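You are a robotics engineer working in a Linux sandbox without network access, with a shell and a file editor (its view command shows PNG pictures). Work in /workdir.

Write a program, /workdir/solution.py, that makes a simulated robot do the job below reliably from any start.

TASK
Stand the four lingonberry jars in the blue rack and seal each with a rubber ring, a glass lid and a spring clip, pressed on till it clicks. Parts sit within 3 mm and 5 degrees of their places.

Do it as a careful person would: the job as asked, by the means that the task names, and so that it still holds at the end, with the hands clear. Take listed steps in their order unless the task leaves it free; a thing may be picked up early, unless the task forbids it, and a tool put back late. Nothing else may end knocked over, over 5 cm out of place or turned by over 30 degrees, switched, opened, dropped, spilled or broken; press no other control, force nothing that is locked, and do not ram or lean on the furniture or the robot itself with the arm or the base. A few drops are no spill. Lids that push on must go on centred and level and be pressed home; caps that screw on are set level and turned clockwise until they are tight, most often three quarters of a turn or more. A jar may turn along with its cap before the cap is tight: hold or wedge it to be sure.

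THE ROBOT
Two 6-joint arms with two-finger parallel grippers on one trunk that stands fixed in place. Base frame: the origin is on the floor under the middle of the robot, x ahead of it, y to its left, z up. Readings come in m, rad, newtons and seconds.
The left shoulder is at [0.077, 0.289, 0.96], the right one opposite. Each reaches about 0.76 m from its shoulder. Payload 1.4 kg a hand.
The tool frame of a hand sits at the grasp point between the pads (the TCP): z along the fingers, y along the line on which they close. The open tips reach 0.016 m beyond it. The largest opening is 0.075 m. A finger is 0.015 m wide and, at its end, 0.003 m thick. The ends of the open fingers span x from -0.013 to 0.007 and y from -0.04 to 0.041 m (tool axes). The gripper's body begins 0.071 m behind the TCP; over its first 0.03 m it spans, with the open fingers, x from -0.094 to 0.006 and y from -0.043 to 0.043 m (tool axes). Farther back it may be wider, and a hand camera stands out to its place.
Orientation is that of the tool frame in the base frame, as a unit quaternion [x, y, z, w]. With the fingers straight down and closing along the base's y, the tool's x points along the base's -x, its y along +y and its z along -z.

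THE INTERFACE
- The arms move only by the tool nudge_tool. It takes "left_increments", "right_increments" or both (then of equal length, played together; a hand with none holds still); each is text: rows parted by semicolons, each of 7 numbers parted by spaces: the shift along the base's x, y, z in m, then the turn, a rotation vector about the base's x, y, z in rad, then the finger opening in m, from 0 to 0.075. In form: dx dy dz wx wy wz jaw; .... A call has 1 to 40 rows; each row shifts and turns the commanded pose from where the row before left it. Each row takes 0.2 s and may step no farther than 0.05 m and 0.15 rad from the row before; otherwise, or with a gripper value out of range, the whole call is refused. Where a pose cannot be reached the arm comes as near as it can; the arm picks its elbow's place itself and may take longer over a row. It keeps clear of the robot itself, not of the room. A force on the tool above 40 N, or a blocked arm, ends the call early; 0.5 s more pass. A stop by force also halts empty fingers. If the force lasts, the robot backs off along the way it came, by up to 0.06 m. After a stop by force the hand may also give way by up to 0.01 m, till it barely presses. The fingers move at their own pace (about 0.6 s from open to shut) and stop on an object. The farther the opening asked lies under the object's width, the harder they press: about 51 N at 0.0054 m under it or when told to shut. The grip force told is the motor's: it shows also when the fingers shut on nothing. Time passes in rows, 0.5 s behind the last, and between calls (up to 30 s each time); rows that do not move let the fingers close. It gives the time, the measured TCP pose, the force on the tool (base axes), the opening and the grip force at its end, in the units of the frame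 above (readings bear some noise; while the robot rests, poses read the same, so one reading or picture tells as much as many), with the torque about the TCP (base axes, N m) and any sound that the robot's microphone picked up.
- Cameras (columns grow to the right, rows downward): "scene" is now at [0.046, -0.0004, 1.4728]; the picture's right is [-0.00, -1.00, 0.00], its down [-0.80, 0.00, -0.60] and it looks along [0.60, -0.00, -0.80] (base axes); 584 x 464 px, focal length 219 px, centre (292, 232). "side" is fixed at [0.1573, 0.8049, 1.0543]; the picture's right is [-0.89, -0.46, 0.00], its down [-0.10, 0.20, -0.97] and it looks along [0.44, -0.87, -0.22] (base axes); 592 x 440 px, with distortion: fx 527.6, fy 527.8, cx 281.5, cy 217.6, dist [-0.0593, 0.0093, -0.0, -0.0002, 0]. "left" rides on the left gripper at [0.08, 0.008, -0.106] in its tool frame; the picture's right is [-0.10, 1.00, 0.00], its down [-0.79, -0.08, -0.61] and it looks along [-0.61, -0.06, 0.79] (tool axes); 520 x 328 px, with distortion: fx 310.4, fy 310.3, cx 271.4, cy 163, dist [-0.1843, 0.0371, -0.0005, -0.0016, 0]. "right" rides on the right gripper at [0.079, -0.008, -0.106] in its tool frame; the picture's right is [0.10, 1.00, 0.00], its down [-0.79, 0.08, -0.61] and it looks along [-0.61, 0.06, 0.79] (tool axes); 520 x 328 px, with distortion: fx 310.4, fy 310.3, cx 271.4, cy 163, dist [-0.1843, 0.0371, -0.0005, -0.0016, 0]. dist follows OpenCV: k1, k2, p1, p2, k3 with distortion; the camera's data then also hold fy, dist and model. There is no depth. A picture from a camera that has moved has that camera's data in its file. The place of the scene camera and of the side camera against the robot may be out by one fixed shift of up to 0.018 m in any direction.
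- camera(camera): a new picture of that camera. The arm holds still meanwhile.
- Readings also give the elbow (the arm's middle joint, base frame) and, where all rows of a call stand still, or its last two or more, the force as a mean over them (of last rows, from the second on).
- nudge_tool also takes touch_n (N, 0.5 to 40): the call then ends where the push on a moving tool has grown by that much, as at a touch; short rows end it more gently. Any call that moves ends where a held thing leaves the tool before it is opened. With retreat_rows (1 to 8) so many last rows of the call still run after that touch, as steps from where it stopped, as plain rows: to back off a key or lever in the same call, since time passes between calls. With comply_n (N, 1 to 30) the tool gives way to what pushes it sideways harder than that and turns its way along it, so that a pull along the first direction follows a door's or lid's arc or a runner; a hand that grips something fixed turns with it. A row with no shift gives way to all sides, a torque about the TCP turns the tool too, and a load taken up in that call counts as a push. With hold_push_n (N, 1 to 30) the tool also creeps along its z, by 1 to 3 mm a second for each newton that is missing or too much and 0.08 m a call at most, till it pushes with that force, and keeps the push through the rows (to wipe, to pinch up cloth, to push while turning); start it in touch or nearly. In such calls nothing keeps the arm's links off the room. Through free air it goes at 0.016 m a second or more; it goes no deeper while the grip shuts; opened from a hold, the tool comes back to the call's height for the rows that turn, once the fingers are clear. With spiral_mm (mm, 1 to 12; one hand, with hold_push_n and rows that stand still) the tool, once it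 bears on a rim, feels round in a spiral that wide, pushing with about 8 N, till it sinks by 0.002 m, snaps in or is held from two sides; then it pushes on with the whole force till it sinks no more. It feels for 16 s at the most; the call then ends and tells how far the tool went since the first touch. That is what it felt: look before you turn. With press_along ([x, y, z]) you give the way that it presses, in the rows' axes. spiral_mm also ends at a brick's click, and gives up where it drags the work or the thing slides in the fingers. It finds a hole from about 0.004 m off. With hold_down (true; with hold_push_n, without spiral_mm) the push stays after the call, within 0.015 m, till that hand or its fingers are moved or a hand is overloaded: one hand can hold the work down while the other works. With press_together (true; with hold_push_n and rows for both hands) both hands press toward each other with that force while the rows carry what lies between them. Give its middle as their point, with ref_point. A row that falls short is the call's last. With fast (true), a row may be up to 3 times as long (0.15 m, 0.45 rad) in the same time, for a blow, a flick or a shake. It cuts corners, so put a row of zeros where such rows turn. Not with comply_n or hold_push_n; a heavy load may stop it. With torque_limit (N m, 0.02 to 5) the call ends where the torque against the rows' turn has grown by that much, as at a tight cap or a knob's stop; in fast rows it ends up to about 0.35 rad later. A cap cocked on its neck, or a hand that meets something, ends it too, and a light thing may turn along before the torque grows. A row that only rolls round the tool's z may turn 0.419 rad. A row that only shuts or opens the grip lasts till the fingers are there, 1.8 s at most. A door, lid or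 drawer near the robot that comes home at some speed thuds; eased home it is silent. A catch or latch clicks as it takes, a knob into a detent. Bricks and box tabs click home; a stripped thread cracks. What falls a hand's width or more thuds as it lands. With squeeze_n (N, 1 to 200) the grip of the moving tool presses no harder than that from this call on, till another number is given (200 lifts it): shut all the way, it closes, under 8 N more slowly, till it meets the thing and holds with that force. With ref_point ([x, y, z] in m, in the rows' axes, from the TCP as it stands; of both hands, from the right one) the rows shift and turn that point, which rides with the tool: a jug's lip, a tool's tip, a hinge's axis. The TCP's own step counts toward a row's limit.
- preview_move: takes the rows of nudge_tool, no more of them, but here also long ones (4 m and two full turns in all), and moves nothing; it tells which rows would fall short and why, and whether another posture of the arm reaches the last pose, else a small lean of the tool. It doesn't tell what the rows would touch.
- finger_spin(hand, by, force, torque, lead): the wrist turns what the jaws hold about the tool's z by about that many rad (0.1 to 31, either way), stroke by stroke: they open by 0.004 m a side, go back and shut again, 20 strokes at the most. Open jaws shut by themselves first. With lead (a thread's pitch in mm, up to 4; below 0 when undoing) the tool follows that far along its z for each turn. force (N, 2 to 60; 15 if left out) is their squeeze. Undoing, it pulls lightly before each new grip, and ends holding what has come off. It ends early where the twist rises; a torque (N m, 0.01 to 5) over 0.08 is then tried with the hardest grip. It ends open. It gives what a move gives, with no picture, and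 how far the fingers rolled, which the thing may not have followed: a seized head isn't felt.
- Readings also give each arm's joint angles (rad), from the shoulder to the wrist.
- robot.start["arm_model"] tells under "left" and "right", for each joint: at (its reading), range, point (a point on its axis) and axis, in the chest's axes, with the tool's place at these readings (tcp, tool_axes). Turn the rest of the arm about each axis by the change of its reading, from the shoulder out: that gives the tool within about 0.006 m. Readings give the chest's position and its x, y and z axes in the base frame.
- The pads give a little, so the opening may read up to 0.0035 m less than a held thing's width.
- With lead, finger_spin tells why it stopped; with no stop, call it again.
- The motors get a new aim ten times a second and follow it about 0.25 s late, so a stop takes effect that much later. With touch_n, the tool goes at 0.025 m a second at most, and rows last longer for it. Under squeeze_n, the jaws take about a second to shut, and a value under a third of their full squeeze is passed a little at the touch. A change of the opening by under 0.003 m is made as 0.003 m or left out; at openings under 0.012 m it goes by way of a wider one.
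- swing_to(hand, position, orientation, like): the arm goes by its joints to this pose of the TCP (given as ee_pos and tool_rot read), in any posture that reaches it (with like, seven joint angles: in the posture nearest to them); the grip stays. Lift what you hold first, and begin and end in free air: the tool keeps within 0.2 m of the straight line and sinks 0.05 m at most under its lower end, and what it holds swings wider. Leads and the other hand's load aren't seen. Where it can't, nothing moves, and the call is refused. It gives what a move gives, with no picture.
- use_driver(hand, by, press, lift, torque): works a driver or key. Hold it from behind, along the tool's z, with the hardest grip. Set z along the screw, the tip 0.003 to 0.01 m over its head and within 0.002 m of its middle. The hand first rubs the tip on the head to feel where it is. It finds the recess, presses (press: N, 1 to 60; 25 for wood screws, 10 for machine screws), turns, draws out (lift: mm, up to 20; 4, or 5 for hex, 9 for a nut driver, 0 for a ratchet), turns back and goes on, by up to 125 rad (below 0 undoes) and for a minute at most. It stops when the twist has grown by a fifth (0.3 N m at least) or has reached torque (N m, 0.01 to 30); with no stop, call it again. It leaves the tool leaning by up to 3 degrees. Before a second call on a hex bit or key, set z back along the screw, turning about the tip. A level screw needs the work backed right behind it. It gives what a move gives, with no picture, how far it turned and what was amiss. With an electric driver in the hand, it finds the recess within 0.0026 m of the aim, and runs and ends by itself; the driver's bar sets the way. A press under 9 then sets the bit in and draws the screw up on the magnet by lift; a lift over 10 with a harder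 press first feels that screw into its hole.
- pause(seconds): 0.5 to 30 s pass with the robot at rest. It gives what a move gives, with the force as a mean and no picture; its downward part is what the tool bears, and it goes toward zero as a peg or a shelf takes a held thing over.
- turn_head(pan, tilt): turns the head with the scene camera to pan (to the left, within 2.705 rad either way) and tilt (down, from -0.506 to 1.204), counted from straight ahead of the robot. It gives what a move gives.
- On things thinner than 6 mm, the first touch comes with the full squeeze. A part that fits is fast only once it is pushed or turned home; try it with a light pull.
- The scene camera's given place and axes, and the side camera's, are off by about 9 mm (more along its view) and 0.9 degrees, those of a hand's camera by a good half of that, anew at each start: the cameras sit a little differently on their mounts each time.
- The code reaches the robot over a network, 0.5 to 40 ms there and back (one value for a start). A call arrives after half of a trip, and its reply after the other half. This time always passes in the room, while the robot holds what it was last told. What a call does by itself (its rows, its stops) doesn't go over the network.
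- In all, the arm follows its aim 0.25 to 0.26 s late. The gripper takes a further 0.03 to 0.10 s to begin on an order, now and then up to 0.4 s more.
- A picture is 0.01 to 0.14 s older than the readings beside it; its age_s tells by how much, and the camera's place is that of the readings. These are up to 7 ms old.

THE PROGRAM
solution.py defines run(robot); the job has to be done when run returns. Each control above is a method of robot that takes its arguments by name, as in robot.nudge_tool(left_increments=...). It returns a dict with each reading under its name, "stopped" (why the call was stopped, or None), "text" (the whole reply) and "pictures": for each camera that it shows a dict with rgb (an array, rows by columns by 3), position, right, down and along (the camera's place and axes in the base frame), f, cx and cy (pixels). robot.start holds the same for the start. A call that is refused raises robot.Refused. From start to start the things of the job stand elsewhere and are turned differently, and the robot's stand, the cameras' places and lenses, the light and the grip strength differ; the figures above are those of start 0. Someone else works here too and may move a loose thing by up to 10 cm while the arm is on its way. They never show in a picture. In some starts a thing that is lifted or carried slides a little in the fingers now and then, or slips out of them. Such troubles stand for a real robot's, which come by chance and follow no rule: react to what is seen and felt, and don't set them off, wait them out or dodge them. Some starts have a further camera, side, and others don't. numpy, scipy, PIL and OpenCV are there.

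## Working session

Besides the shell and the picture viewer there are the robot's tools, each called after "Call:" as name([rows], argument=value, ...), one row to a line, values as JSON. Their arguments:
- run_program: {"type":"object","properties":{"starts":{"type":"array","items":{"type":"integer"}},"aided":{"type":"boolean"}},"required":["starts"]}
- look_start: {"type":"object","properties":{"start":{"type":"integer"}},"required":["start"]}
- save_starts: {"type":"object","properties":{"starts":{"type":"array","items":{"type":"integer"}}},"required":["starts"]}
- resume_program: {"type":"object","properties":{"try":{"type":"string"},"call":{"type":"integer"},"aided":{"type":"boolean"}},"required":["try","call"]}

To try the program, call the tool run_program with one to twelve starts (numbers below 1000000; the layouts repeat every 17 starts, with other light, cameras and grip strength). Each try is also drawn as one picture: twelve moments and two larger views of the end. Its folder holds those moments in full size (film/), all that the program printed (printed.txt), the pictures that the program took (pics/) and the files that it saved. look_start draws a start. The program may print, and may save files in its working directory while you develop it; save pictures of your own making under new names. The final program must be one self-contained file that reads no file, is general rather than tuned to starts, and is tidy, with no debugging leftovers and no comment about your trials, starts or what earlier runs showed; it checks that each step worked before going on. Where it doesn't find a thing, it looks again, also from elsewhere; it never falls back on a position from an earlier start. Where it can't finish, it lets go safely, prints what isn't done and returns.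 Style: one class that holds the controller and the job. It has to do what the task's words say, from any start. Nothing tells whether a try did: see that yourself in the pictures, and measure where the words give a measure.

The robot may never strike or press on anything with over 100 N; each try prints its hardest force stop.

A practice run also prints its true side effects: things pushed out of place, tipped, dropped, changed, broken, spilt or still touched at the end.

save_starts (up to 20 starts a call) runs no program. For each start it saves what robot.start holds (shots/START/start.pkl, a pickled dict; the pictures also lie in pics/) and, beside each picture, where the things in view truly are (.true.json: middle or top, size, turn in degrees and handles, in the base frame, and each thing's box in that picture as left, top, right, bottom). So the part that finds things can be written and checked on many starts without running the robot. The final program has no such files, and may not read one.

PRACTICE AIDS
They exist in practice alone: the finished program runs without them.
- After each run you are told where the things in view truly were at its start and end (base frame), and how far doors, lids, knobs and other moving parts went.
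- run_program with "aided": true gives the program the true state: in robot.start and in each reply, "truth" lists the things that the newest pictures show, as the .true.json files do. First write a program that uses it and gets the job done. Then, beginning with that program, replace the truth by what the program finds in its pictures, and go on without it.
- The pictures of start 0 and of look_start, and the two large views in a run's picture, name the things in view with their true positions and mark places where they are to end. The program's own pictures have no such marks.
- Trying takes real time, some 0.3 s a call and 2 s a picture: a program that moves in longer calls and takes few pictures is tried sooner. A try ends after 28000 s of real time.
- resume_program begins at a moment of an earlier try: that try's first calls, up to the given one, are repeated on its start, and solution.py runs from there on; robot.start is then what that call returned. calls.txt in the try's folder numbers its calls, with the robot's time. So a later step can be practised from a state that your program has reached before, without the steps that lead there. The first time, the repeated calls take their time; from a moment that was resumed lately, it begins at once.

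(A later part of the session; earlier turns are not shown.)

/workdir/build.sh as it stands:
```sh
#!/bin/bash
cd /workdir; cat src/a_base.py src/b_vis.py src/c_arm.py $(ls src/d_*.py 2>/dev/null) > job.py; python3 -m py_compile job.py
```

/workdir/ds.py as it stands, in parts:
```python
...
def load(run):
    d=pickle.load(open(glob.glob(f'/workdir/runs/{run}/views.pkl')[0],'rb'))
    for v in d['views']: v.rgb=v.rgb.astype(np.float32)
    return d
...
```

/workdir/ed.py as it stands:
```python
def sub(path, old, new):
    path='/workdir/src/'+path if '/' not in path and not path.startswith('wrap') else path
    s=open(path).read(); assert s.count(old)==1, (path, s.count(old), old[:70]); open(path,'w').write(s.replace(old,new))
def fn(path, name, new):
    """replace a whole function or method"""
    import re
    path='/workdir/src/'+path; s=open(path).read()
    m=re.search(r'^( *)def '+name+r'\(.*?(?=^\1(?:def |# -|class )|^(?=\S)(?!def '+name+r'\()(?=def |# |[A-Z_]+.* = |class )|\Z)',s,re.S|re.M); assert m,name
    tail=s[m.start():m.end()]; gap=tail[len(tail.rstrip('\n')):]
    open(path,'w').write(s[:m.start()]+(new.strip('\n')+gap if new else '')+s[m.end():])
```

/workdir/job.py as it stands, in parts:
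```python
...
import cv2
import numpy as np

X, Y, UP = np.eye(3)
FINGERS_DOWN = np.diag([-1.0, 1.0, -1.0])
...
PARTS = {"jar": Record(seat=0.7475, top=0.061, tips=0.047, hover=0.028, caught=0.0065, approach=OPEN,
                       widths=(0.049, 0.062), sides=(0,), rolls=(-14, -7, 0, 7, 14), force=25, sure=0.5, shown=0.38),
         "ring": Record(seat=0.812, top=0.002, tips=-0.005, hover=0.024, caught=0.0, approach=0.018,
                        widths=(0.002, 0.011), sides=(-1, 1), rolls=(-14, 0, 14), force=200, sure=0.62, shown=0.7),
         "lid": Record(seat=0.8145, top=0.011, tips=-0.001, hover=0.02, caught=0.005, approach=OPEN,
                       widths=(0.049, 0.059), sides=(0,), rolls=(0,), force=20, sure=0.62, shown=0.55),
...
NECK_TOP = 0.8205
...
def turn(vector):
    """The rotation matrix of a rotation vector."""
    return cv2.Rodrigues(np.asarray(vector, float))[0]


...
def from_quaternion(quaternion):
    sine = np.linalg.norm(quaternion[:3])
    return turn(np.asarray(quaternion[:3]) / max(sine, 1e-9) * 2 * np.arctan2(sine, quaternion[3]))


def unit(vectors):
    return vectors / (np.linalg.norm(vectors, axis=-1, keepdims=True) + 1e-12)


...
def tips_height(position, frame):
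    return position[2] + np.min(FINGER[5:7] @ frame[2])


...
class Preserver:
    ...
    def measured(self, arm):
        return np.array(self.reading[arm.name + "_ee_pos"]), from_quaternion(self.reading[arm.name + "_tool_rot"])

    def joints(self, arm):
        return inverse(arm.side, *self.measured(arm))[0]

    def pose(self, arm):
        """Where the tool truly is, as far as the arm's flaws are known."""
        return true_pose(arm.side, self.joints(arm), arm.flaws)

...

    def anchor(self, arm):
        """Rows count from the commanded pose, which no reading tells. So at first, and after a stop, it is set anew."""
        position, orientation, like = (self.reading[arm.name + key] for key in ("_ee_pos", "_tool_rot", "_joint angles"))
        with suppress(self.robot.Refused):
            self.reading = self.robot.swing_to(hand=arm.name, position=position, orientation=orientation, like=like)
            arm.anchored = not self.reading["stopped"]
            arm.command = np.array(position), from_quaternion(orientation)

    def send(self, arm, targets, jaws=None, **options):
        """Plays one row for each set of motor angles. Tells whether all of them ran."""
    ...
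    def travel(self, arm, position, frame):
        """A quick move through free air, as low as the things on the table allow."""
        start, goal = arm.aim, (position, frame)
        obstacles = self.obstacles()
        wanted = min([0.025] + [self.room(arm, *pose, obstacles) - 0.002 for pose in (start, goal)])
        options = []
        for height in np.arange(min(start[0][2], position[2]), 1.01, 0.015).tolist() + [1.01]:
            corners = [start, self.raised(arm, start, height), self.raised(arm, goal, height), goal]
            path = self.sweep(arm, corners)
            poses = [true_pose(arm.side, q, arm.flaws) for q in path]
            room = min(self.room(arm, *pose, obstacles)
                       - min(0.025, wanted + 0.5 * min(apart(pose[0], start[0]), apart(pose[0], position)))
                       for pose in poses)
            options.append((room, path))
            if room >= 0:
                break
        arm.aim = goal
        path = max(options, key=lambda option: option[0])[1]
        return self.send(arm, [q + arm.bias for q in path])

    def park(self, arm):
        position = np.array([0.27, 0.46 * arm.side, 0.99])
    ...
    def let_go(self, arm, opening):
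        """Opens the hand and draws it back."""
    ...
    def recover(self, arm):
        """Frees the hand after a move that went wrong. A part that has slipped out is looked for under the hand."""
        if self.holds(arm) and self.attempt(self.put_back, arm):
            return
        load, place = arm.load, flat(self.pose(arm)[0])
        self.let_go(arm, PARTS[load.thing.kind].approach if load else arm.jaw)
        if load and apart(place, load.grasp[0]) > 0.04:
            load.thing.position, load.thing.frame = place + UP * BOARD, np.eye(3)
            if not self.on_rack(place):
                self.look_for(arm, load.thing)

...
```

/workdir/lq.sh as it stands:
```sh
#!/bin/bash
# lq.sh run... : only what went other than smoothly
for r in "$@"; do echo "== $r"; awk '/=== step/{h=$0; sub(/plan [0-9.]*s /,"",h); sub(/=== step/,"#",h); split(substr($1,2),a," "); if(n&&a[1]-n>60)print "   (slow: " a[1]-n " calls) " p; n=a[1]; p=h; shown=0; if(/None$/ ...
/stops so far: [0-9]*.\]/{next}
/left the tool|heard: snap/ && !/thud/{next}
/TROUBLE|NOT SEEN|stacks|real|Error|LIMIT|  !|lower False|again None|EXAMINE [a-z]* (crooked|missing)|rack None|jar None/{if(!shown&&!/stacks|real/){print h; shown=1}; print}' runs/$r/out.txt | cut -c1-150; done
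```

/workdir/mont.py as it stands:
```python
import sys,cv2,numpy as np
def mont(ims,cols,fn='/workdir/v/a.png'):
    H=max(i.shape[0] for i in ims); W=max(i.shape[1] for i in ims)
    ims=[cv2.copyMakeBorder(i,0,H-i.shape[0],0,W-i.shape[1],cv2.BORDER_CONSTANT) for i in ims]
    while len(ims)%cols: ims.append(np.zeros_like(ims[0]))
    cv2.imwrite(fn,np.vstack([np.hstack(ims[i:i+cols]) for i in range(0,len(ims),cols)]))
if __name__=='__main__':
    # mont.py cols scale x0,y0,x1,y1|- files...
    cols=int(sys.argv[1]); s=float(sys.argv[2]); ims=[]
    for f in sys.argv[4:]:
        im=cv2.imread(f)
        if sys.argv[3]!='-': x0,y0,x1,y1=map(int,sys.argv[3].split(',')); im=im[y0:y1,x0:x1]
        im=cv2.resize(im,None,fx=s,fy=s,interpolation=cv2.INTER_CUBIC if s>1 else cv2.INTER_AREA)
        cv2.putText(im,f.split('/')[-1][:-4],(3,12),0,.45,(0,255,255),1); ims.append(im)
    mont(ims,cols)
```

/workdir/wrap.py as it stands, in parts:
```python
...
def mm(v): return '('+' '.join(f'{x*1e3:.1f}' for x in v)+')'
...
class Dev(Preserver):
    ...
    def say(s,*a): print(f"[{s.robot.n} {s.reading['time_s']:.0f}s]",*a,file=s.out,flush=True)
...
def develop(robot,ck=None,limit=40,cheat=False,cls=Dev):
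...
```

View /workdir/v/a.png

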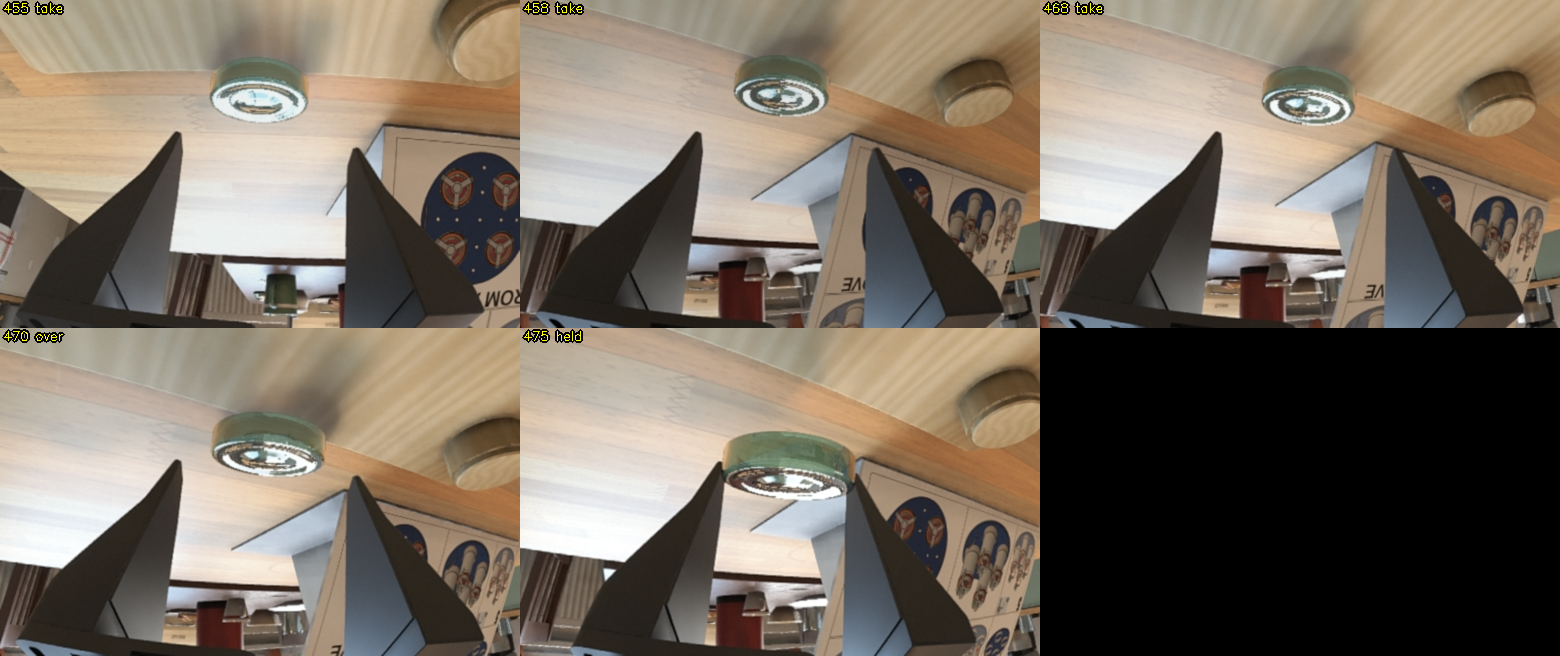

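```bash
cd /workdir && cat > dbg.py <<'E'
import os; os.environ['OMP_NUM_THREADS']=os.environ['OPENBLAS_NUM_THREADS']='1'
import sys; sys.path.insert(0,'/workdir')
from wrap import *
class D(Dev):
    def send(s,arm,targets,*a,**k):
        ok=super().send(arm,targets,*a,**k)
        p,f=s.measured(arm)
        s.say('   S',len(targets),'goal',targets[-1].round(2),'lag',((targets[-1]-s.joints(arm))*1e3).round(),'bias',(arm.bias*1e3).round(),'err',mm(s.pose(arm)[0]-arm.aim[0]),'aim',arm.aim[0].round(3),'F',s.reading[arm.name+'_contact_force'],s.reading[arm.name+'_torque'])
        if s.robot.n>=LAST: raise KeyboardInterrupt
        return ok
LAST=470
def run(robot): develop(robot,'/workdir/runs/067_start104/ck/452.pkl',34,cls=D)
E
cp dbg.py solution.py
```

```text
(no output)
```

Call:
resume_program(try="067_start104", call=452, aided=true)

```text
start 104: the program ran to its end; ended at 794 s after 18 calls; force stops 0; side effects: preserve lid1 is still touched; picture: runs/068_start104/film.png
truly, at the start (base frame, m): preserving rack middle [0.43, 0.096, 0.759], turned -98.0 degrees; lingonberry jar middle [0.557, 0.508, 0.786], turned -81.0 degrees; rubber ring middle [0.553, 0.289, 0.767], turned -93.0 degrees; glass lid middle [0.539, 0.41, 0.756], turned 178.0 degrees; lingonberry jar middle [0.573, -0.301, 0.786], turned -111.0 degrees; rubber ring middle [0.56, -0.1, 0.767], turned -90.0 degrees; glass lid middle [0.619, -0.207, 0.753], turned 161.0 degrees; lingonberry jar middle [0.358, 0.506, 0.786], turned 0.0 degrees; rubber ring middle [0.383, 0.298, 0.767], turned -93.0 degrees; glass lid middle [0.479, 0.493, 0.756], turned -93.0 degrees; lingonberry jar middle [0.384, -0.411, 0.768], turned -173.0 degrees; rubber ring middle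 [0.39, -0.1, 0.767], turned -90.0 degrees; glass lid middle [0.475, -0.3, 0.756], turned -90.0 degrees; spring clip middle [0.474, 0.293, 0.772], turned -93.0 degrees; spring clip middle [0.439, -0.212, 0.772], turned 176.0 degrees; spring clip middle [0.354, 0.42, 0.77], turned -73.0 degrees
truly, at the end (base frame, m): preserving rack middle [0.43, 0.096, 0.759], turned -98.0 degrees; lingonberry jar middle [0.487, 0.139, 0.784], turned -111.0 degrees; rubber ring middle [0.474, 0.04, 0.813], turned -124.0 degrees; glass lid middle [0.488, 0.139, 0.821], turned 158.0 degrees; lingonberry jar middle [0.474, 0.04, 0.784], turned -71.0 degrees; rubber ring middle [0.375, 0.054, 0.813], turned -94.0 degrees; glass lid middle [0.473, 0.041, 0.861], turned 179.0 degrees; lingonberry jar middle [0.388, 0.152, 0.784], turned -61.0 degrees; rubber ring middle [0.487, 0.139, 0.813], turned -92.0 degrees; glass lid middle [0.389, 0.152, 0.821], turned -144.0 degrees; lingonberry jar middle [0.375, 0.054, 0.784], turned 36.0 degrees; rubber ring middle [0.389, 0.152, 0.813], turned -75.0 degrees; glass lid middle [0.375, 0.054, 0.821], turned -11.0 degrees; spring clip middle [0.477, 0.293, 0.772], turned -93.0 degrees; spring clip middle [0.44, -0.212, 0.772], turned 176.0 degrees; spring clip middle [0.354, 0.419, 0.77], turned -73.0 degrees
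```

```bash
cd /workdir && cut -c1-300 runs/068_start104/out.txt
```

```text
[452 765s] === step 13 lid known 1 plan 0.3s right [ 0.608 -0.202  0.737] tilt 16.7 cost 3.6 lean 40 yaw -5 side 0
[453 769s]    S 12 goal [0.21 0.96 1.08 0.68 1.69 0.3 ] lag [  5.  11.  20. -16.  -3.  24.] bias [  7.   3.  -2.  -5. -12.  20.] err (4.3 3.0 9.8) aim [ 0.584 -0.199  0.815] F [-5.9, -1.3, 1.0] [0.04, 0.04, 0.1]
[454 771s]    S 9 goal [0.21 0.96 1.08 0.68 1.69 0.3 ] lag [  1. -23.  47. -27.  -9.  16.] bias [  7.   3.  -2.  -5. -12.  20.] err (4.3 4.7 -0.4) aim [ 0.584 -0.199  0.815] F [-3.6, -1.7, -0.5] [-0.01, -0.02, 0.05]
[455 771s]  seen [ 0.6088 -0.203   0.744 ] tilt 14.2 score 0.86 ([0.619, -0.208, 0.753], 14)
[456 773s]    S 7 goal [ 0.1   0.89  1.2   0.59  1.34 -0.22] lag [ -3. -29.  24.  -9. -20.   1.] bias [  2. -18.  30. -23. -10.  17.] err (-0.5 1.6 -6.8) aim [ 0.585 -0.222  0.819] F [7.4, 1.1, -1.0] [-0.07, 0.06, -0.04]
[457 776s]    S 9 goal [ 0.1   0.89  1.2   0.59  1.34 -0.22] lag [  3. -12.  22. -10. -11.   8.] bias [  2. -18.  30. -23. -10.  17.] err (1.3 -0.1 1.2) aim [ 0.585 -0.222  0.819] F [-5.1, -0.6, -0.6] [0.01, -0.03, -0.02]
[458 776s]  seen [ 0.609  -0.2057  0.7433] tilt 14.3 score 0.86 ([0.619, -0.208, 0.753], 14)
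[459 779s]    S 13 goal [ 0.11  1.01  1.11  0.57  1.36 -0.22] lag [  6.  -7.   7.   5. -10.  14.] bias [  3. -13.  24. -13. -11.  10.] err (0.5 -1.5 -0.5) aim [ 0.599 -0.215  0.787] F [-0.4, -0.5, -1.1] [-0.02, 0.02, 0.0]
[460 779s]  again (0.5 3.0 0.0)
[461 781s]    S 4 goal [ 0.12  1.01  1.09  0.59  1.36 -0.21] lag [  6. -10.  27.  -7. -11.  16.] bias [  5.  -8.  11.   2. -10.  13.] err (2.9 -0.8 3.4) aim [ 0.599 -0.212  0.788] F [-3.5, -0.2, -0.7] [0.01, -0.06, 0.03]
[462 784s]    S 13 goal [ 0.13  1.12  1.    0.57  1.37 -0.2 ] lag [  6. -17.  27.   3. -10.  16.] bias [  5.  -8.  11.   2. -10.  13.] err (4.0 -0.3 0.5) aim [ 0.61  -0.204  0.761] F [-2.7, -0.7, 0.9] [-0.01, -0.04, 0.04]
[462 784s]  in err (4.0 -0.3 0.5)
[463 786s]    S 1 goal [ 0.13  1.12  1.    0.57  1.37 -0.2 ] lag [  6. -16.  29.  -3. -10.  16.] bias [  5.  -8.  11.   2. -10.  13.] err (3.1 -0.3 0.8) aim [ 0.61  -0.204  0.761] F [0.3, -0.6, -0.4] [0.02, -0.01, 0.01]
[464 787s]    S 2 goal [ 0.13  1.07  0.97  0.63  1.37 -0.2 ] lag [  7. -49.  29. -12.  -9.  18.] bias [  5.  -8.  11.   2. -10.  13.] err (-0.5 -1.1 -3.9) aim [ 0.61  -0.204  0.781] F [3.6, 0.4, -3.4] [0.04, -0.02, -0.02]
[465 788s]    S 2 goal [ 0.13  1.03  0.92  0.72  1.37 -0.2 ] lag [  5. -49.  39. -16. -11.  16.] bias [  5.  -8.  11.   2. -10.  13.] err (1.3 -0.1 -0.9) aim [ 0.61  -0.204  0.811] F [8.4, 1.1, -2.6] [0.0, -0.1, 0.01]
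[466 788s]  load (11.1 -0.1 13.5) d (-0.4 -0.1 -1.0) pitch 39.2 roll -0.9 score 0.58/0.44 w 0.0552
[467 790s]    S 9 goal [ 0.54  0.47  1.72  0.24  1.48 -0.11] lag [ 12. -38.  31. -15.   5.  20.] bias [  5.  -8.  11.   2. -10.  13.] err (0.8 -0.9 -9.1) aim [ 0.479 -0.041  0.884] F [5.0, 2.4, -0.2] [-0.01, 0.08, 0.06]
[468 793s]    S 9 goal [ 0.54  0.47  1.72  0.24  1.48 -0.11] lag [  9. -10.   3.  -2.  -9.  15.] bias [  5.  -8.  11.   2. -10.  13.] err (-1.6 -3.3 -3.4) aim [ 0.479 -0.041  0.884] F [-0.5, -0.5, -0.4] [0.03, 0.0, 0.0]
[469 793s]  load (11.1 -0.1 13.5) d (-0.2 0.0 0.2) pitch 39.0 roll -1.0 score 0.59/0.59 w 0.0552
[469 793s]  jar ('(1.1 1.8 -2.0)', 0.7)
[470 794s]    S 5 goal [0.72 0.63 1.54 0.25 1.6  0.03] lag [ 7. 12. -8.  1. -1. 27.] bias [ 8. -9.  5. -1. -9. 15.] err (-2.1 0.0 6.3) aim [0.464 0.044 0.865] F [-4.2, -5.1, -0.6] [0.05, -0.06, 0.09]
[470 794s] LIMIT
[470 794s] stacks [3, 3, 2, 3]
[470 794s] real 35
```

```bash
cd /workdir && cat > t75.py <<'E'
from ds import *
for run in sys.argv[1:]:
    print(run)
    rows=[]
    for f in sorted(glob.glob(f'runs/{run}/ck/*.pkl'),key=lambda f:int(f.split('/')[-1][:-4])):
        d=pickle.load(open(f,'rb')); rows.append(f"{d['n']:4d} "+' | '.join(' '.join(f'{x*1e3:4.0f}' for x in a.bias) for a in d['arms']))
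    print('\n'.join(rows))
E
python3 t75.py 067_start104 067_start102
```

```text
067_start104
  47    0    0    0    0    0    0 |    0    0    0    0    0    0
  75    0    0    0    0    0    0 |   -1   -7   -3   -4    0    2
 110    1   -7   -6    3   -1   -1 |   -1   -7   -3   -4    0    2
 133    1   -7   -9    8   -1   -3 |   -1   -7   -3   -4    0    2
 161    1   -7   -9    8   -1   -3 |   -0   -7  -10  -17   -1    0
 187    1   -7   -9    8   -1   -3 |   -2   -9   -5   -1   -4    2
 225    1   -7   -9    8   -1   -3 |    1   -6   -3    1   -1    2
 280    2   -4  -16    2    1   -2 |    1   -6   -3    1   -1    2
 320   -1   -3   -3    2   -2   -3 |    1   -6   -3    1   -1    2
 371    1   -1   -6    4    1    1 |    1   -6   -3    1   -1    2
 398    1   -2   -7    4    1    2 |    1   -6   -3    1   -1    2
 424    2   -3  -11   12    1    2 |    1   -6   -3    1   -1    2
 452    2   -3  -11   12    1    2 |    7    3   -2   -5  -12   20
 465    2   -3  -11   12    1    2 |    0    0    0    0    0    0
 488    2   -3  -11   12    1    2 |    1    0   -9    2   -0    4
 519    2   -3  -11   12    1    2 |    1   -3   -5    1    1    2
 556   -1   -3   -7    4   -0    1 |    1   -3   -5    1    1    2
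 586   -1   -6  -22    8    2   -2 |    1   -3   -5    1    1    2
067_start102
  54    0    0    0    0    0    0 |    0    0    0    0    0    0
  82    1  -11    3   -3    1   -2 |    0    0    0    0    0    0
 111    1  -11    3   -3    1   -2 |    0   -6   -1   -7   -3   -0
 135    1  -11    3   -3    1   -2 |    2   -5    2   -1    2    3
 165   -1  -10  -10  -14    7   -2 |    2   -5    2   -1    2    3
 191   -2  -13    7  -10   -2   -1 |    2   -5    2   -1    2    3
 267    0   -6    2   -5    2    2 |    2   -5    2   -1    2    3
 310    0   -6    2   -5    2    2 |    1   -5   -6    6    4    3
 353    0   -6    2   -5    2    2 |    2    1   -8    5    1    1
 392    0   -6    2   -5    2    2 |   -2    1   -4    1   -2   -1
 417    0   -6    2   -5    2    2 |    2   -1   -4   -2    1    2
 444    0   -6    2   -5    2    2 |   -1   -7    5   -6    0    2
 472    0   -1  -19   23  -11   -8 |   -1   -7    5   -6    0    2
 498    2   -9   -3    8  -10   -8 |   -1   -7    5   -6    0    2
 532    4    1  -13   11   -9   -5 |   -1   -7    5   -6    0    2
 566    4    1  -13   11   -9   -5 |   -1   -2   -2   -2   -2   -2
 597    4    1  -13   11   -9   -5 |    1   -9   12  -12    2    4
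```

```bash
cd /workdir && cat > /tmp/e3.py <<'E'
import sys; sys.path.insert(0,'/workdir')
from ed import *
fn('c_arm.py','anchor','''    def anchor(self, arm):
        """Rows count from the commanded pose, which no reading tells and which shifts where the arm falls short of it.
        So it is set anew after each stop and each long move."""
        position, frame = arm.command
        with suppress(self.robot.Refused):
            self.reading = self.robot.swing_to(hand=arm.name, position=position.tolist(), orientation=to_quaternion(frame),
                                               like=self.reading[arm.name + "_joint angles"])
            arm.anchored = not self.reading["stopped"]
''')
sub('c_arm.py','''        return self.send(arm, [q + arm.bias for q in path])

    def park''','''        done = self.send(arm, [q + arm.bias for q in path])
        arm.anchored = False
        return done

    def park''')
sub('a_base.py','''def unit(vectors):''','''def to_quaternion(frame):
    return Rotation.from_matrix(frame).as_quat().tolist()


def unit(vectors):''')
sub('a_base.py','''    sine = np.linalg.norm(quaternion[:3])
    return turn(np.asarray(quaternion[:3]) / max(sine, 1e-9) * 2 * np.arctan2(sine, quaternion[3]))
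''','''    return Rotation.from_quat(quaternion).as_matrix()
''')
sub('a_base.py','''import numpy as np
''','''import numpy as np
from scipy.spatial.transform import Rotation
''')
sub('d_zzjob.py','''        self.let_go(arm, PARTS[load.thing.kind].approach if load else arm.jaw)
''','''        if load or tips_height(*self.pose(arm)) < NECK_TOP + 0.04:
            self.let_go(arm, PARTS[load.thing.kind].approach if load else arm.jaw)
''')
E
python3 /tmp/e3.py && ./build.sh && cat ed.py && grep -n "def anchor" -B3 -A12 job.py; cp harness.py solution.py
```

```text
def sub(path, old, new):
    path='/workdir/src/'+path if '/' not in path and not path.startswith('wrap') else path
    s=open(path).read(); assert s.count(old)==1, (path, s.count(old), old[:70]); open(path,'w').write(s.replace(old,new))
def fn(path, name, new):
    """replace a whole function or method"""
    import re
    path='/workdir/src/'+path; s=open(path).read()
    m=re.search(r'^( *)def '+name+r'\(.*?(?=^\1(?:def |# -|class )|^(?=\S)(?!def '+name+r'\()(?=def |# |[A-Z_]+.* = |class )|\Z)',s,re.S|re.M); assert m,name
    tail=s[m.start():m.end()]; gap=tail[len(tail.rstrip('\n')):]
    open(path,'w').write(s[:m.start()]+(new.strip('\n')+gap if new else '')+s[m.end():])
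901-        q = q - joint_errors(arm.side, q, arm.flaws)
902-        return min(np.min(q - JOINT_LOW) - 0.04, np.min(JOINT_HIGH - q) - 0.04, 7 * (stretch - 0.007))
903-
904:    def anchor(self, arm):
905-        """Rows count from the commanded pose, which no reading tells and which shifts where the arm falls short of it.
906-        So it is set anew after each stop and each long move."""
907-        position, frame = arm.command
908-        with suppress(self.robot.Refused):
909-            self.reading = self.robot.swing_to(hand=arm.name, position=position.tolist(), orientation=to_quaternion(frame),
910-                                               like=self.reading[arm.name + "_joint angles"])
911-            arm.anchored = not self.reading["stopped"]
912-
913-    def send(self, arm, targets, jaws=None, **options):
914-        """Plays one row for each set of motor angles. Tells whether all of them ran."""
915-        if not arm.anchored:
916-            self.anchor(arm)
```

```bash
cd /workdir && cat > /tmp/e4.py <<'E'
import sys; sys.path.insert(0,'/workdir')
from ed import *
fn('c_arm.py','anchor','''    def anchor(self, arm):
        """Rows count from the commanded pose, which no reading tells and which shifts where the arm falls short of it.
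        So it is set anew, to where the arm stands, after each stop and each long move."""
        position, orientation, like = (self.reading[arm.name + key] for key in ("_ee_pos", "_tool_rot", "_joint angles"))
        with suppress(self.robot.Refused):
            self.reading = self.robot.swing_to(hand=arm.name, position=position, orientation=orientation, like=like)
            arm.command, arm.anchored = (np.array(position), from_quaternion(orientation)), not self.reading["stopped"]
''')
fn('a_base.py','to_quaternion','')
E
python3 /tmp/e4.py && ./build.sh && grep -n "def from_quaternion" -A8 job.py; cp harness.py solution.py
```

```text
82:def from_quaternion(quaternion):
83-    return Rotation.from_quat(quaternion).as_matrix()
84-
85-
86-def unit(vectors):
87-    return vectors / (np.linalg.norm(vectors, axis=-1, keepdims=True) + 1e-12)
88-
89-
90-def flat(vector):
```

Call:
run_program(starts=[107,109,110,111,112,113], aided=true)

```text
start 107: the program ran to its end; ended at 1234 s after 818 calls; force stops 0; side effects: none; picture: runs/069_start107/film.png
truly, at the start (base frame, m): preserving rack middle [0.268, -0.004, 0.759], turned -93.0 degrees; lingonberry jar middle [0.49, 0.381, 0.781], turned 136.0 degrees; rubber ring middle [0.421, 0.188, 0.767], turned -90.0 degrees; glass lid middle [0.448, 0.28, 0.756], turned -141.0 degrees; lingonberry jar middle [0.526, -0.393, 0.768], turned -97.0 degrees; rubber ring middle [0.41, -0.2, 0.767], turned -90.0 degrees; glass lid middle [0.365, -0.308, 0.756], turned 81.0 degrees; lingonberry jar middle [0.285, 0.372, 0.786], turned -179.0 degrees; rubber ring middle [0.251, 0.186, 0.767], turned -90.0 degrees; glass lid middle [0.367, 0.393, 0.756], turned -101.0 degrees; lingonberry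 jar middle [0.279, -0.441, 0.786], turned 178.0 degrees; rubber ring middle [0.24, -0.2, 0.767], turned -90.0 degrees; glass lid middle [0.371, -0.417, 0.756], turned 93.0 degrees; spring clip middle [0.343, 0.187, 0.772], turned -90.0 degrees; spring clip middle [0.331, -0.197, 0.772], turned -65.0 degrees; spring clip middle [0.252, 0.269, 0.772], turned 68.0 degrees
truly, at the end (base frame, m): preserving rack middle [0.268, -0.004, 0.759], turned -93.0 degrees; lingonberry jar middle [0.321, 0.043, 0.784], turned 96.0 degrees; rubber ring middle [0.215, -0.051, 0.813], turned -135.0 degrees; glass lid middle [0.32, 0.042, 0.821], turned 177.0 degrees; lingonberry jar middle [0.316, -0.055, 0.784], turned -71.0 degrees; rubber ring middle [0.221, 0.048, 0.813], turned 179.0 degrees; glass lid middle [0.316, -0.056, 0.821], turned 127.0 degrees; lingonberry jar middle [0.22, 0.048, 0.784], turned 133.0 degrees; rubber ring middle [0.32, 0.043, 0.813], turned -76.0 degrees; glass lid middle [0.221, 0.047, 0.821], turned 155.0 degrees; lingonberry jar middle [0.215, -0.05, 0.784], turned -133.0 degrees; rubber ring middle [0.316, -0.055, 0.813], turned -103.0 degrees; glass lid middle [0.215, -0.05, 0.821], turned -173.0 degrees; spring clip middle [0.327, 0.04, 0.826], turned -112.0 degrees; spring clip middle [0.321, -0.05, 0.826], turned -42.0 degrees; spring clip middle [0.219, 0.055, 0.826], turned 9.0 degrees

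start 109: the program ran to its end; ended at 1100 s after 721 calls; force stops 0; side effects: none; picture: runs/069_start109/film.png
truly, at the start (base frame, m): preserving rack middle [0.443, 0.04, 0.759], turned 80.0 degrees; lingonberry jar middle [0.671, 0.453, 0.768], turned -88.0 degrees; rubber ring middle [0.56, 0.23, 0.767], turned -90.0 degrees; glass lid middle [0.582, 0.334, 0.756], turned -78.0 degrees; lingonberry jar middle [0.655, -0.254, 0.776], turned 142.0 degrees; rubber ring middle [0.56, -0.15, 0.767], turned -90.0 degrees; glass lid middle [0.552, -0.207, 0.756], turned 55.0 degrees; lingonberry jar middle [0.39, 0.43, 0.786], turned -90.0 degrees; rubber ring middle [0.39, 0.23, 0.767], turned -90.0 degrees; glass lid middle [0.48, 0.477, 0.756], turned 147.0 degrees; lingonberry jar middle [0.348, -0.379, 0.786], turned -6.0 degrees; rubber ring middle [0.39, -0.15, 0.767], turned -90.0 degrees; glass lid middle [0.475, -0.35, 0.756], turned -90.0 degrees; spring clip middle [0.482, 0.23, 0.772], turned -90.0 degrees; spring clip middle [0.577, -0.358, 0.772], turned -63.0 degrees; spring clip middle [0.456, 0.34, 0.772], turned 169.0 degrees
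truly, at the end (base frame, m): preserving rack middle [0.443, 0.04, 0.759], turned 80.0 degrees; lingonberry jar middle [0.403, 0.098, 0.784], turned -111.0 degrees; rubber ring middle [0.501, 0.081, 0.813], turned -122.0 degrees; glass lid middle [0.501, 0.081, 0.821], turned -107.0 degrees; lingonberry jar middle [0.501, 0.081, 0.784], turned 179.0 degrees; rubber ring middle [0.483, -0.018, 0.813], turned -120.0 degrees; glass lid middle [0.483, -0.018, 0.821], turned 15.0 degrees; lingonberry jar middle [0.385, 0.0, 0.784], turned -153.0 degrees; rubber ring middle [0.403, 0.098, 0.813], turned -79.0 degrees; glass lid middle [0.403, 0.099, 0.821], turned 54.0 degrees; lingonberry jar middle [0.483, -0.018, 0.784], turned 43.0 degrees; rubber ring middle [0.385, 0.001, 0.813], turned -69.0 degrees; glass lid middle [0.385, 0.001, 0.821], turned -40.0 degrees; spring clip middle [0.409, 0.096, 0.826], turned -110.0 degrees; spring clip middle [0.487, -0.013, 0.826], turned -39.0 degrees; spring clip middle [0.497, 0.076, 0.826], turned 137.0 degrees

start 110: the program ran to its end; ended at 1066 s after 692 calls; force stops 0; side effects: none; picture: runs/069_start110/film.png
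truly, at the start (base frame, m): preserving rack middle [0.389, -0.016, 0.759], turned -85.0 degrees; lingonberry jar middle [0.486, 0.386, 0.786], turned -54.0 degrees; rubber ring middle [0.46, 0.18, 0.767], turned -90.0 degrees; glass lid middle [0.442, 0.301, 0.756], turned 8.0 degrees; lingonberry jar middle [0.559, -0.409, 0.776], turned -148.0 degrees; rubber ring middle [0.441, -0.203, 0.767], turned -87.0 degrees; glass lid middle [0.478, -0.304, 0.756], turned -110.0 degrees; lingonberry jar middle [0.258, 0.407, 0.786], turned 179.0 degrees; rubber ring middle [0.29, 0.18, 0.767], turned -90.0 degrees; glass lid middle [0.369, 0.431, 0.755], turned -68.0 degrees; lingonberry jar middle [0.27, -0.448, 0.786], turned 83.0 degrees; rubber ring middle [0.272, -0.213, 0.767], turned -87.0 degrees; glass lid middle [0.368, -0.408, 0.756], turned -87.0 degrees; spring clip middle [0.38, 0.214, 0.772], turned -96.0 degrees; spring clip middle [0.376, -0.301, 0.772], turned 134.0 degrees; spring clip middle [0.243, 0.3, 0.765], turned 15.0 degrees
truly, at the end (base frame, m): preserving rack middle [0.389, -0.016, 0.759], turned -85.0 degrees; lingonberry jar middle [0.345, -0.07, 0.784], turned -119.0 degrees; rubber ring middle [0.435, 0.04, 0.813], turned -115.0 degrees; glass lid middle [0.435, 0.039, 0.821], turned -27.0 degrees; lingonberry jar middle [0.435, 0.039, 0.784], turned -108.0 degrees; rubber ring middle [0.443, -0.062, 0.813], turned -44.0 degrees; glass lid middle [0.445, -0.061, 0.821], turned -77.0 degrees; lingonberry jar middle [0.336, 0.03, 0.784], turned 104.0 degrees; rubber ring middle [0.336, 0.03, 0.813], turned -98.0 degrees; glass lid middle [0.346, -0.07, 0.821], turned -164.0 degrees; lingonberry jar middle [0.444, -0.061, 0.784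], turned 180.0 degrees; rubber ring middle [0.345, -0.07, 0.813], turned -98.0 degrees; glass lid middle [0.336, 0.03, 0.821], turned -4.0 degrees; spring clip middle [0.441, 0.036, 0.826], turned -115.0 degrees; spring clip middle [0.442, -0.068, 0.826], turned 167.0 degrees; spring clip middle [0.342, 0.03, 0.826], turned -89.0 degrees

start 111: the program ran to its end; ended at 1149 s after 748 calls; force stops 0; side effects: none; picture: runs/069_start111/film.png
truly, at the start (base frame, m): preserving rack middle [0.476, -0.114, 0.759], turned -95.0 degrees; lingonberry jar middle [0.605, 0.291, 0.786], turned 56.0 degrees; rubber ring middle [0.56, 0.07, 0.767], turned -91.0 degrees; glass lid middle [0.616, 0.168, 0.754], turned -19.0 degrees; lingonberry jar middle [0.635, -0.512, 0.781], turned 87.0 degrees; rubber ring middle [0.551, -0.304, 0.767], turned -87.0 degrees; glass lid middle [0.611, -0.396, 0.754], turned -159.0 degrees; lingonberry jar middle [0.351, 0.315, 0.786], turned 25.0 degrees; rubber ring middle [0.39, 0.073, 0.767], turned -91.0 degrees; glass lid middle [0.478, 0.272, 0.756], turned -91.0 degrees; lingonberry jar middle [0.394, -0.514, 0.786], turned -87.0 degrees; rubber ring middle [0.382, -0.314, 0.767], turned -87.0 degrees; glass lid middle [0.479, -0.509, 0.756], turned -87.0 degrees; spring clip middle [0.482, 0.072, 0.772], turned -91.0 degrees; spring clip middle [0.524, -0.404, 0.772], turned -87.0 degrees; spring clip middle [0.44, 0.165, 0.772], turned -102.0 degrees
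truly, at the end (base frame, m): preserving rack middle [0.476, -0.114, 0.759], turned -95.0 degrees; lingonberry jar middle [0.422, -0.159, 0.784], turned 6.0 degrees; rubber ring middle [0.431, -0.06, 0.813], turned -144.0 degrees; glass lid middle [0.531, -0.069, 0.821], turned -22.0 degrees; lingonberry jar middle [0.521, -0.168, 0.784], turned 125.0 degrees; rubber ring middle [0.521, -0.168, 0.813], turned -80.0 degrees; glass lid middle [0.522, -0.168, 0.821], turned -149.0 degrees; lingonberry jar middle [0.431, -0.06, 0.784], turned -21.0 degrees; rubber ring middle [0.531, -0.069, 0.813], turned -104.0 degrees; glass lid middle [0.431, -0.06, 0.821], turned -116.0 degrees; lingonberry jar middle [0.531, -0.068, 0.784], turned -17.0 degrees; rubber ring middle [0.423, -0.159, 0.813], turned 140.0 degrees; glass lid middle [0.423, -0.159, 0.821], turned -52.0 degrees; spring clip middle [0.537, -0.068, 0.826], turned -91.0 degrees; spring clip middle [0.526, -0.164, 0.826], turned -58.0 degrees; spring clip middle [0.437, -0.064, 0.826], turned -126.0 degrees

start 112: the program ran to its end; ended at 1355 s after 887 calls; force stops 0; side effects: none; picture: runs/069_start112/film.png
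truly, at the start (base frame, m): preserving rack middle [0.501, -0.092, 0.759], turned -90.0 degrees; lingonberry jar middle [0.6, 0.308, 0.786], turned 125.0 degrees; rubber ring middle [0.561, 0.094, 0.767], turned -92.0 degrees; glass lid middle [0.583, 0.22, 0.756], turned -175.0 degrees; lingonberry jar middle [0.632, -0.501, 0.776], turned 30.0 degrees; rubber ring middle [0.56, -0.3, 0.767], turned -90.0 degrees; glass lid middle [0.525, -0.515, 0.756], turned -146.0 degrees; lingonberry jar middle [0.392, 0.331, 0.786], turned -118.0 degrees; rubber ring middle [0.391, 0.099, 0.767], turned -92.0 degrees; glass lid middle [0.484, 0.31, 0.756], turned 165.0 degrees; lingonberry jar middle [0.391, -0.613, 0.768], turned 9.0 degrees; rubber ring middle [0.39, -0.3, 0.767], turned -90.0 degrees; glass lid middle [0.667, -0.332, 0.746], turned -102.0 degrees; spring clip middle [0.483, 0.096, 0.772], turned -92.0 degrees; spring clip middle [0.541, -0.395, 0.772], turned 105.0 degrees; spring clip middle [0.462, 0.203, 0.772], turned -26.0 degrees
truly, at the end (base frame, m): preserving rack middle [0.501, -0.092, 0.759], turned -90.0 degrees; lingonberry jar middle [0.552, -0.042, 0.784], turned 92.0 degrees; rubber ring middle [0.452, -0.042, 0.813], turned -141.0 degrees; glass lid middle [0.452, -0.143, 0.821], turned 176.0 degrees; lingonberry jar middle [0.551, -0.142, 0.784], turned 66.0 degrees; rubber ring middle [0.553, -0.042, 0.813], turned -42.0 degrees; glass lid middle [0.552, -0.141, 0.821], turned -103.0 degrees; lingonberry jar middle [0.451, -0.041, 0.784], turned -165.0 degrees; rubber ring middle [0.551, -0.141, 0.813], turned -84.0 degrees; glass lid middle [0.452, -0.042, 0.821], turned 137.0 degrees; lingonberry jar middle [0.451, -0.142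, 0.784], turned 175.0 degrees; rubber ring middle [0.451, -0.143, 0.813], turned -20.0 degrees; glass lid middle [0.553, -0.042, 0.821], turned -60.0 degrees; spring clip middle [0.558, -0.046, 0.826], turned -126.0 degrees; spring clip middle [0.547, -0.146, 0.826], turned 134.0 degrees; spring clip middle [0.457, -0.037, 0.826], turned -53.0 degrees

start 113: the program ran to its end; ended at 1140 s after 748 calls; force stops 0; side effects: none; picture: runs/069_start113/film.png
truly, at the start (base frame, m): preserving rack middle [0.406, -0.072, 0.759], turned -88.0 degrees; lingonberry jar middle [0.573, 0.343, 0.768], turned 89.0 degrees; rubber ring middle [0.46, 0.13, 0.767], turned -90.0 degrees; glass lid middle [0.462, 0.251, 0.756], turned 0.0 degrees; lingonberry jar middle [0.485, -0.449, 0.786], turned 75.0 degrees; rubber ring middle [0.46, -0.25, 0.767], turned -90.0 degrees; glass lid middle [0.477, -0.365, 0.756], turned 1.0 degrees; lingonberry jar middle [0.246, 0.373, 0.786], turned -53.0 degrees; rubber ring middle [0.29, 0.13, 0.767], turned -90.0 degrees; glass lid middle [0.391, 0.347, 0.756], turned 5.0 degrees; lingonberry jar middle [0.257, -0.434, 0.786], turned 99.0 degrees; rubber ring middle [0.29, -0.25, 0.767], turned -90.0 degrees; glass lid middle [0.381, -0.361, 0.756], turned 88.0 degrees; spring clip middle [0.382, 0.13, 0.772], turned -90.0 degrees; spring clip middle [0.381, -0.247, 0.772], turned -65.0 degrees; spring clip middle [0.276, 0.243, 0.772], turned 106.0 degrees
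truly, at the end (base frame, m): preserving rack middle [0.406, -0.072, 0.759], turned -88.0 degrees; lingonberry jar middle [0.455, -0.02, 0.784], turned 54.0 degrees; rubber ring middle [0.356, -0.024, 0.813], turned -107.0 degrees; glass lid middle [0.356, -0.023, 0.821], turned -41.0 degrees; lingonberry jar middle [0.358, -0.122, 0.784], turned 126.0 degrees; rubber ring middle [0.358, -0.122, 0.813], turned -73.0 degrees; glass lid middle [0.457, -0.12, 0.821], turned 34.0 degrees; lingonberry jar middle [0.356, -0.023, 0.784], turned -122.0 degrees; rubber ring middle [0.456, -0.02, 0.813], turned -99.0 degrees; glass lid middle [0.456, -0.02, 0.821], turned -14.0 degrees; lingonberry jar middle [0.457, -0.12, 0.784], turned 159.0 degrees; rubber ring middle [0.457, -0.119, 0.813], turned -93.0 degrees; glass lid middle [0.359, -0.122, 0.821], turned 145.0 degrees; spring clip middle [0.462, -0.021, 0.826], turned -101.0 degrees; spring clip middle [0.362, -0.117, 0.826], turned -44.0 degrees; spring clip middle [0.35, -0.026, 0.826], turned 116.0 degrees
```

```bash
cd /workdir; ./lq.sh $(cd runs; ls -d 069_*) | cut -c1-170
```

```text
== 069_start107
[53 70s] # 1 jar known 4 right [ 0.271 -0.445  0.75 ] tilt 1.3 cost 0.8 lean 0 yaw -34 side 0
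[75 112s]  lower False load off seat (0.5 2.6 14.8)
[265 415s] # 7 ring known 3 right [ 0.398 -0.204  0.766] tilt 2.7 cost 0.6 lean 5 yaw 61 side -1
[348 536s] TROUBLE the ring doesn't come off its seat
   (slow: 85 calls) [265 415s] # 7 ring known 3 right [ 0.398 -0.204  0.766] tilt 2.7 cost 0.6 lean 5 yaw 61 side -1
[350 539s] # 8 ring known 3 right [ 0.409 -0.204  0.765] tilt 0.3 cost 0.6 lean 20 yaw 15 side -1
[423 646s]  NOT SEEN [ 0.4055 -0.1965  0.766 ] tilt 31.0 score 0.63 ([0.421, -0.207, 0.766], 32)
   (slow: 104 calls) [350 539s] # 8 ring known 3 right [ 0.409 -0.204  0.765] tilt 0.3 cost 0.6 lean 20 yaw 15 side -1
[636 959s] # 14 lid known 1 right [ 0.367 -0.424  0.741] tilt 8.7 cost 1.6 lean 0 yaw -97 side 0
[667 1009s]  jar None
[736 1109s] # 17 clip known 2 left [0.254 0.268 0.743] tilt 2.9 cost 0.8 lean 0 yaw -69 side 0
[740 1116s]  NOT SEEN [0.2536 0.2679 0.743 ] tilt 2.9 score 0.69 ([0.304, 0.218, 0.772], 0)
[744 1121s]  NOT SEEN [0.2536 0.2679 0.743 ] tilt 2.9 score 0.69 ([0.304, 0.218, 0.772], 0)
[748 1124s] TROUBLE the clip is not where it was
[818 1234s] stacks [4, 4, 4, 4]
[818 1234s] real 1585
== 069_start109
[214 338s] # 6 ring known 4 left [0.566 0.222 0.766] tilt 1.5 cost 0.4 lean 20 yaw -9 side 1
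[260 406s]  EXAMINE ring crooked tilt 7.8 0.97 (-0.8 1.0 1.7) truth (0.818, 8, '(-1.0 0.0)')
[274 428s] # 7 ring known 3 left [0.399 0.225 0.766] tilt 2.0 cost 0.0 lean 10 yaw -13 side -1
[325 500s]  EXAMINE ring crooked tilt 9.1 0.94 (0.4 1.5 4.6) truth (0.818, 9, '(0.0 1.0)')
   (slow: 64 calls) [274 428s] # 7 ring known 3 left [0.399 0.225 0.766] tilt 2.0 cost 0.0 lean 10 yaw -13 side -1
[338 520s] # 8 ring known 2 right [ 0.563 -0.168  0.766] tilt 2.3 cost 0.4 lean 20 yaw -0 side 1
[378 579s]  jar None
[385 588s]  EXAMINE ring crooked tilt 10.9 0.74 (4.4 2.8 3.9) truth (0.818, 12, '(3.0 1.0)')
   (slow: 61 calls) [338 520s] # 8 ring known 2 right [ 0.563 -0.168  0.766] tilt 2.3 cost 0.4 lean 20 yaw -0 side 1
[473 719s] # 11 lid known 3 right [ 0.476 -0.366  0.743] tilt 4.6 cost 0.2 lean 15 yaw -9 side 0
[495 755s]  lower False load off seat (1.8 0.9 7.5)
[721 1100s] stacks [4, 4, 4, 4]
[721 1100s] real 1483
== 069_start110
   (slow: 69 calls) [192 301s] # 5 ring known 4 right [ 0.445 -0.201  0.766] tilt 2.9 cost 0.0 lean 10 yaw 14 side -1
[307 467s] # 7 ring known 2 left [0.442 0.188 0.766] tilt 1.7 cost 0.0 lean 10 yaw -16 side -1
[358 541s]  EXAMINE ring crooked tilt 10.0 0.92 (3.6 3.1 4.1) truth (0.818, 10, '(2.0 0.0)')
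   (slow: 65 calls) [307 467s] # 7 ring known 2 left [0.442 0.188 0.766] tilt 1.7 cost 0.0 lean 10 yaw -16 side -1
[476 726s] # 11 lid known 2 right [ 0.479 -0.303  0.746] tilt 5.0 cost 0.2 lean 15 yaw -0 side 0
[503 777s]  lower False load off seat (2.6 2.2 6.8)
[516 797s]  jar None
[692 1066s] stacks [4, 4, 4, 4]
[692 1066s] real 1370
== 069_start111
[85 122s] # 1 jar known 4 right [ 0.375 -0.529  0.75 ] tilt 0.5 cost 0.6 lean 15 yaw -36 side 0
[89 133s]  NOT SEEN [ 0.3746 -0.5289  0.7498] tilt 0.5 score 0.75 ([0.407, -0.471, 0.786], 0)
[93 137s]  NOT SEEN [ 0.3746 -0.5289  0.7498] tilt 0.5 score 0.75 ([0.407, -0.471, 0.786], 0)
[97 141s] TROUBLE the jar is not where it was
[97 141s] # 2 jar known 4 right [ 0.388 -0.484  0.751] tilt 0.3 cost 0.7 lean 15 yaw -44 side 0
[117 177s]  rack None
[121 187s]  lower False load off seat (6.2 3.1 14.1)
[126 195s]  rack None
[136 212s] # 3 jar known 3 right [ 0.612 -0.533  0.741] tilt 15.0 cost 5.2 lean 50 yaw -23 side 0
[159 250s]  rack None
[168 265s]  jar None
[168 265s]  EXAMINE jar missing tilt 0.0 0.68 (-0.0 -0.0 0.2) truth (0.784, 0, '(0.0 0.0)')
[176 275s] # 4 jar known 2 left [0.607 0.276 0.749] tilt 0.8 cost 2.1 lean 35 yaw -3 side 0
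[201 317s]  rack None
   (slow: 67 calls) [336 529s] # 8 ring known 2 right [ 0.541 -0.323  0.766] tilt 3.9 cost 0.0 lean 10 yaw -3 side -1
[403 627s] # 9 ring known 1 right [ 0.368 -0.326  0.766] tilt 3.4 cost 0.0 lean 10 yaw -5 side -1
[454 697s]  EXAMINE ring crooked tilt 8.3 0.91 (0.3 -0.0 2.9) truth (0.818, 172, '(-1.0 1.0)')
   (slow: 64 calls) [403 627s] # 9 ring known 1 right [ 0.368 -0.326  0.766] tilt 3.4 cost 0.0 lean 10 yaw -5 side -1
[467 716s] # 10 lid known 4 right [ 0.462 -0.525  0.744] tilt 1.8 cost 0.0 lean 10 yaw -14 side 0
[494 759s]  jar None
[748 1149s] stacks [4, 4, 4, 4]
[748 1149s] real 1516
== 069_start112
[315 484s] # 8 ring known 2 right [ 0.387 -0.297  0.766] tilt 2.8 cost 0.0 lean 10 yaw 1 side -1
[389 592s] TROUBLE the ring doesn't come off its seat
   (slow: 76 calls) [315 484s] # 8 ring known 2 right [ 0.387 -0.297  0.766] tilt 2.8 cost 0.0 lean 10 yaw 1 side -1
[597 906s] # 15 clip known 4 right [0.473 0.101 0.743] tilt 1.0 cost 1.2 lean 30 yaw 44 side 0
[623 950s]  lower False load off seat (14.3 8.2 25.3)
[628 959s]  lower False load off seat (14.4 7.6 26.4)
[635 973s]  lower False load off seat (18.0 9.3 26.1)
[647 993s]   ! right ['stopped in row 3 (right hand): the arm was blocked; the commanded pose is now the measured one']
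[655 1001s]  EXAMINE clip crooked tilt 0.3 0.64 (3.0 0.5 -0.5) truth (0.827, 0, '(1.2 -0.6)')
[692 1058s] # 17 clip known 3 right [ 0.557 -0.038  0.804] tilt 0.3 cost 1.7 lean 30 yaw -2 side 0
[716 1096s]  lower False load off seat (12.7 6.6 19.1)
[727 1117s]   ! right ['stopped in row 3 (right hand): the arm was blocked; the commanded pose is now the measured one']
[735 1125s]  EXAMINE clip crooked tilt 0.3 0.61 (2.2 -0.4 0.1) truth (0.827, 0, '(0.7 -0.5)')
[807 1232s] # 20 clip known 1 left [ 0.556 -0.039  0.805] tilt 0.3 cost 2.6 lean 40 yaw -34 side 0
[811 1238s]  NOT SEEN [ 0.5564 -0.0392  0.8046] tilt 0.3 score 0.61 ([0.559, -0.042, 0.827], 0)
[838 1279s]   ! left ['stopped in row 3 (left hand): the arm was blocked; the commanded pose is now the measured one']
[846 1288s]  EXAMINE clip crooked tilt 0.7 0.53 (-0.4 3.9 -0.1) truth (0.827, 0, '(0.7 0.7)')
[887 1355s] stacks [4, 4, 4, 4]
[887 1355s] real 1837
== 069_start113
[270 415s] # 7 ring known 3 right [0.286 0.136 0.766] tilt 3.3 cost 0.1 lean 10 yaw 78 side -1
[319 486s]  EXAMINE ring crooked tilt 9.3 0.87 (2.5 2.7 2.9) truth (0.818, 10, '(0.0 2.0)')
   (slow: 63 calls) [270 415s] # 7 ring known 3 right [0.286 0.136 0.766] tilt 3.3 cost 0.1 lean 10 yaw 78 side -1
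[426 638s] # 10 lid known 4 right [ 0.478 -0.376  0.738] tilt 11.7 cost 0.1 lean 10 yaw 20 side 0
[451 678s]  lower False load off seat (3.7 1.2 6.6)
[457 689s]  lower False load off seat (3.1 0.6 7.1)
[463 702s]  lower False load off seat (6.2 1.9 7.6)
[476 725s]  EXAMINE lid crooked tilt 14.7 0.84 (2.7 -1.2 -3.7) truth (0.821, 0, '(0.0 0.0)')
   (slow: 64 calls) [426 638s] # 10 lid known 4 right [ 0.478 -0.376  0.738] tilt 11.7 cost 0.1 lean 10 yaw 20 side 0
[518 792s] # 12 lid known 2 left [0.463 0.248 0.74 ] tilt 4.2 cost 0.4 lean 20 yaw -7 side 0
[524 802s]  NOT SEEN [0.4631 0.248  0.7401] tilt 4.2 score 0.83 ([0.408, 0.269, 0.756], 0)
[528 806s]  NOT SEEN [0.4631 0.248  0.7401] tilt 4.2 score 0.83 ([0.408, 0.269, 0.756], 0)
[532 810s] TROUBLE the lid is not where it was
[748 1140s] stacks [4, 4, 4, 4]
[748 1140s] real 1461
```

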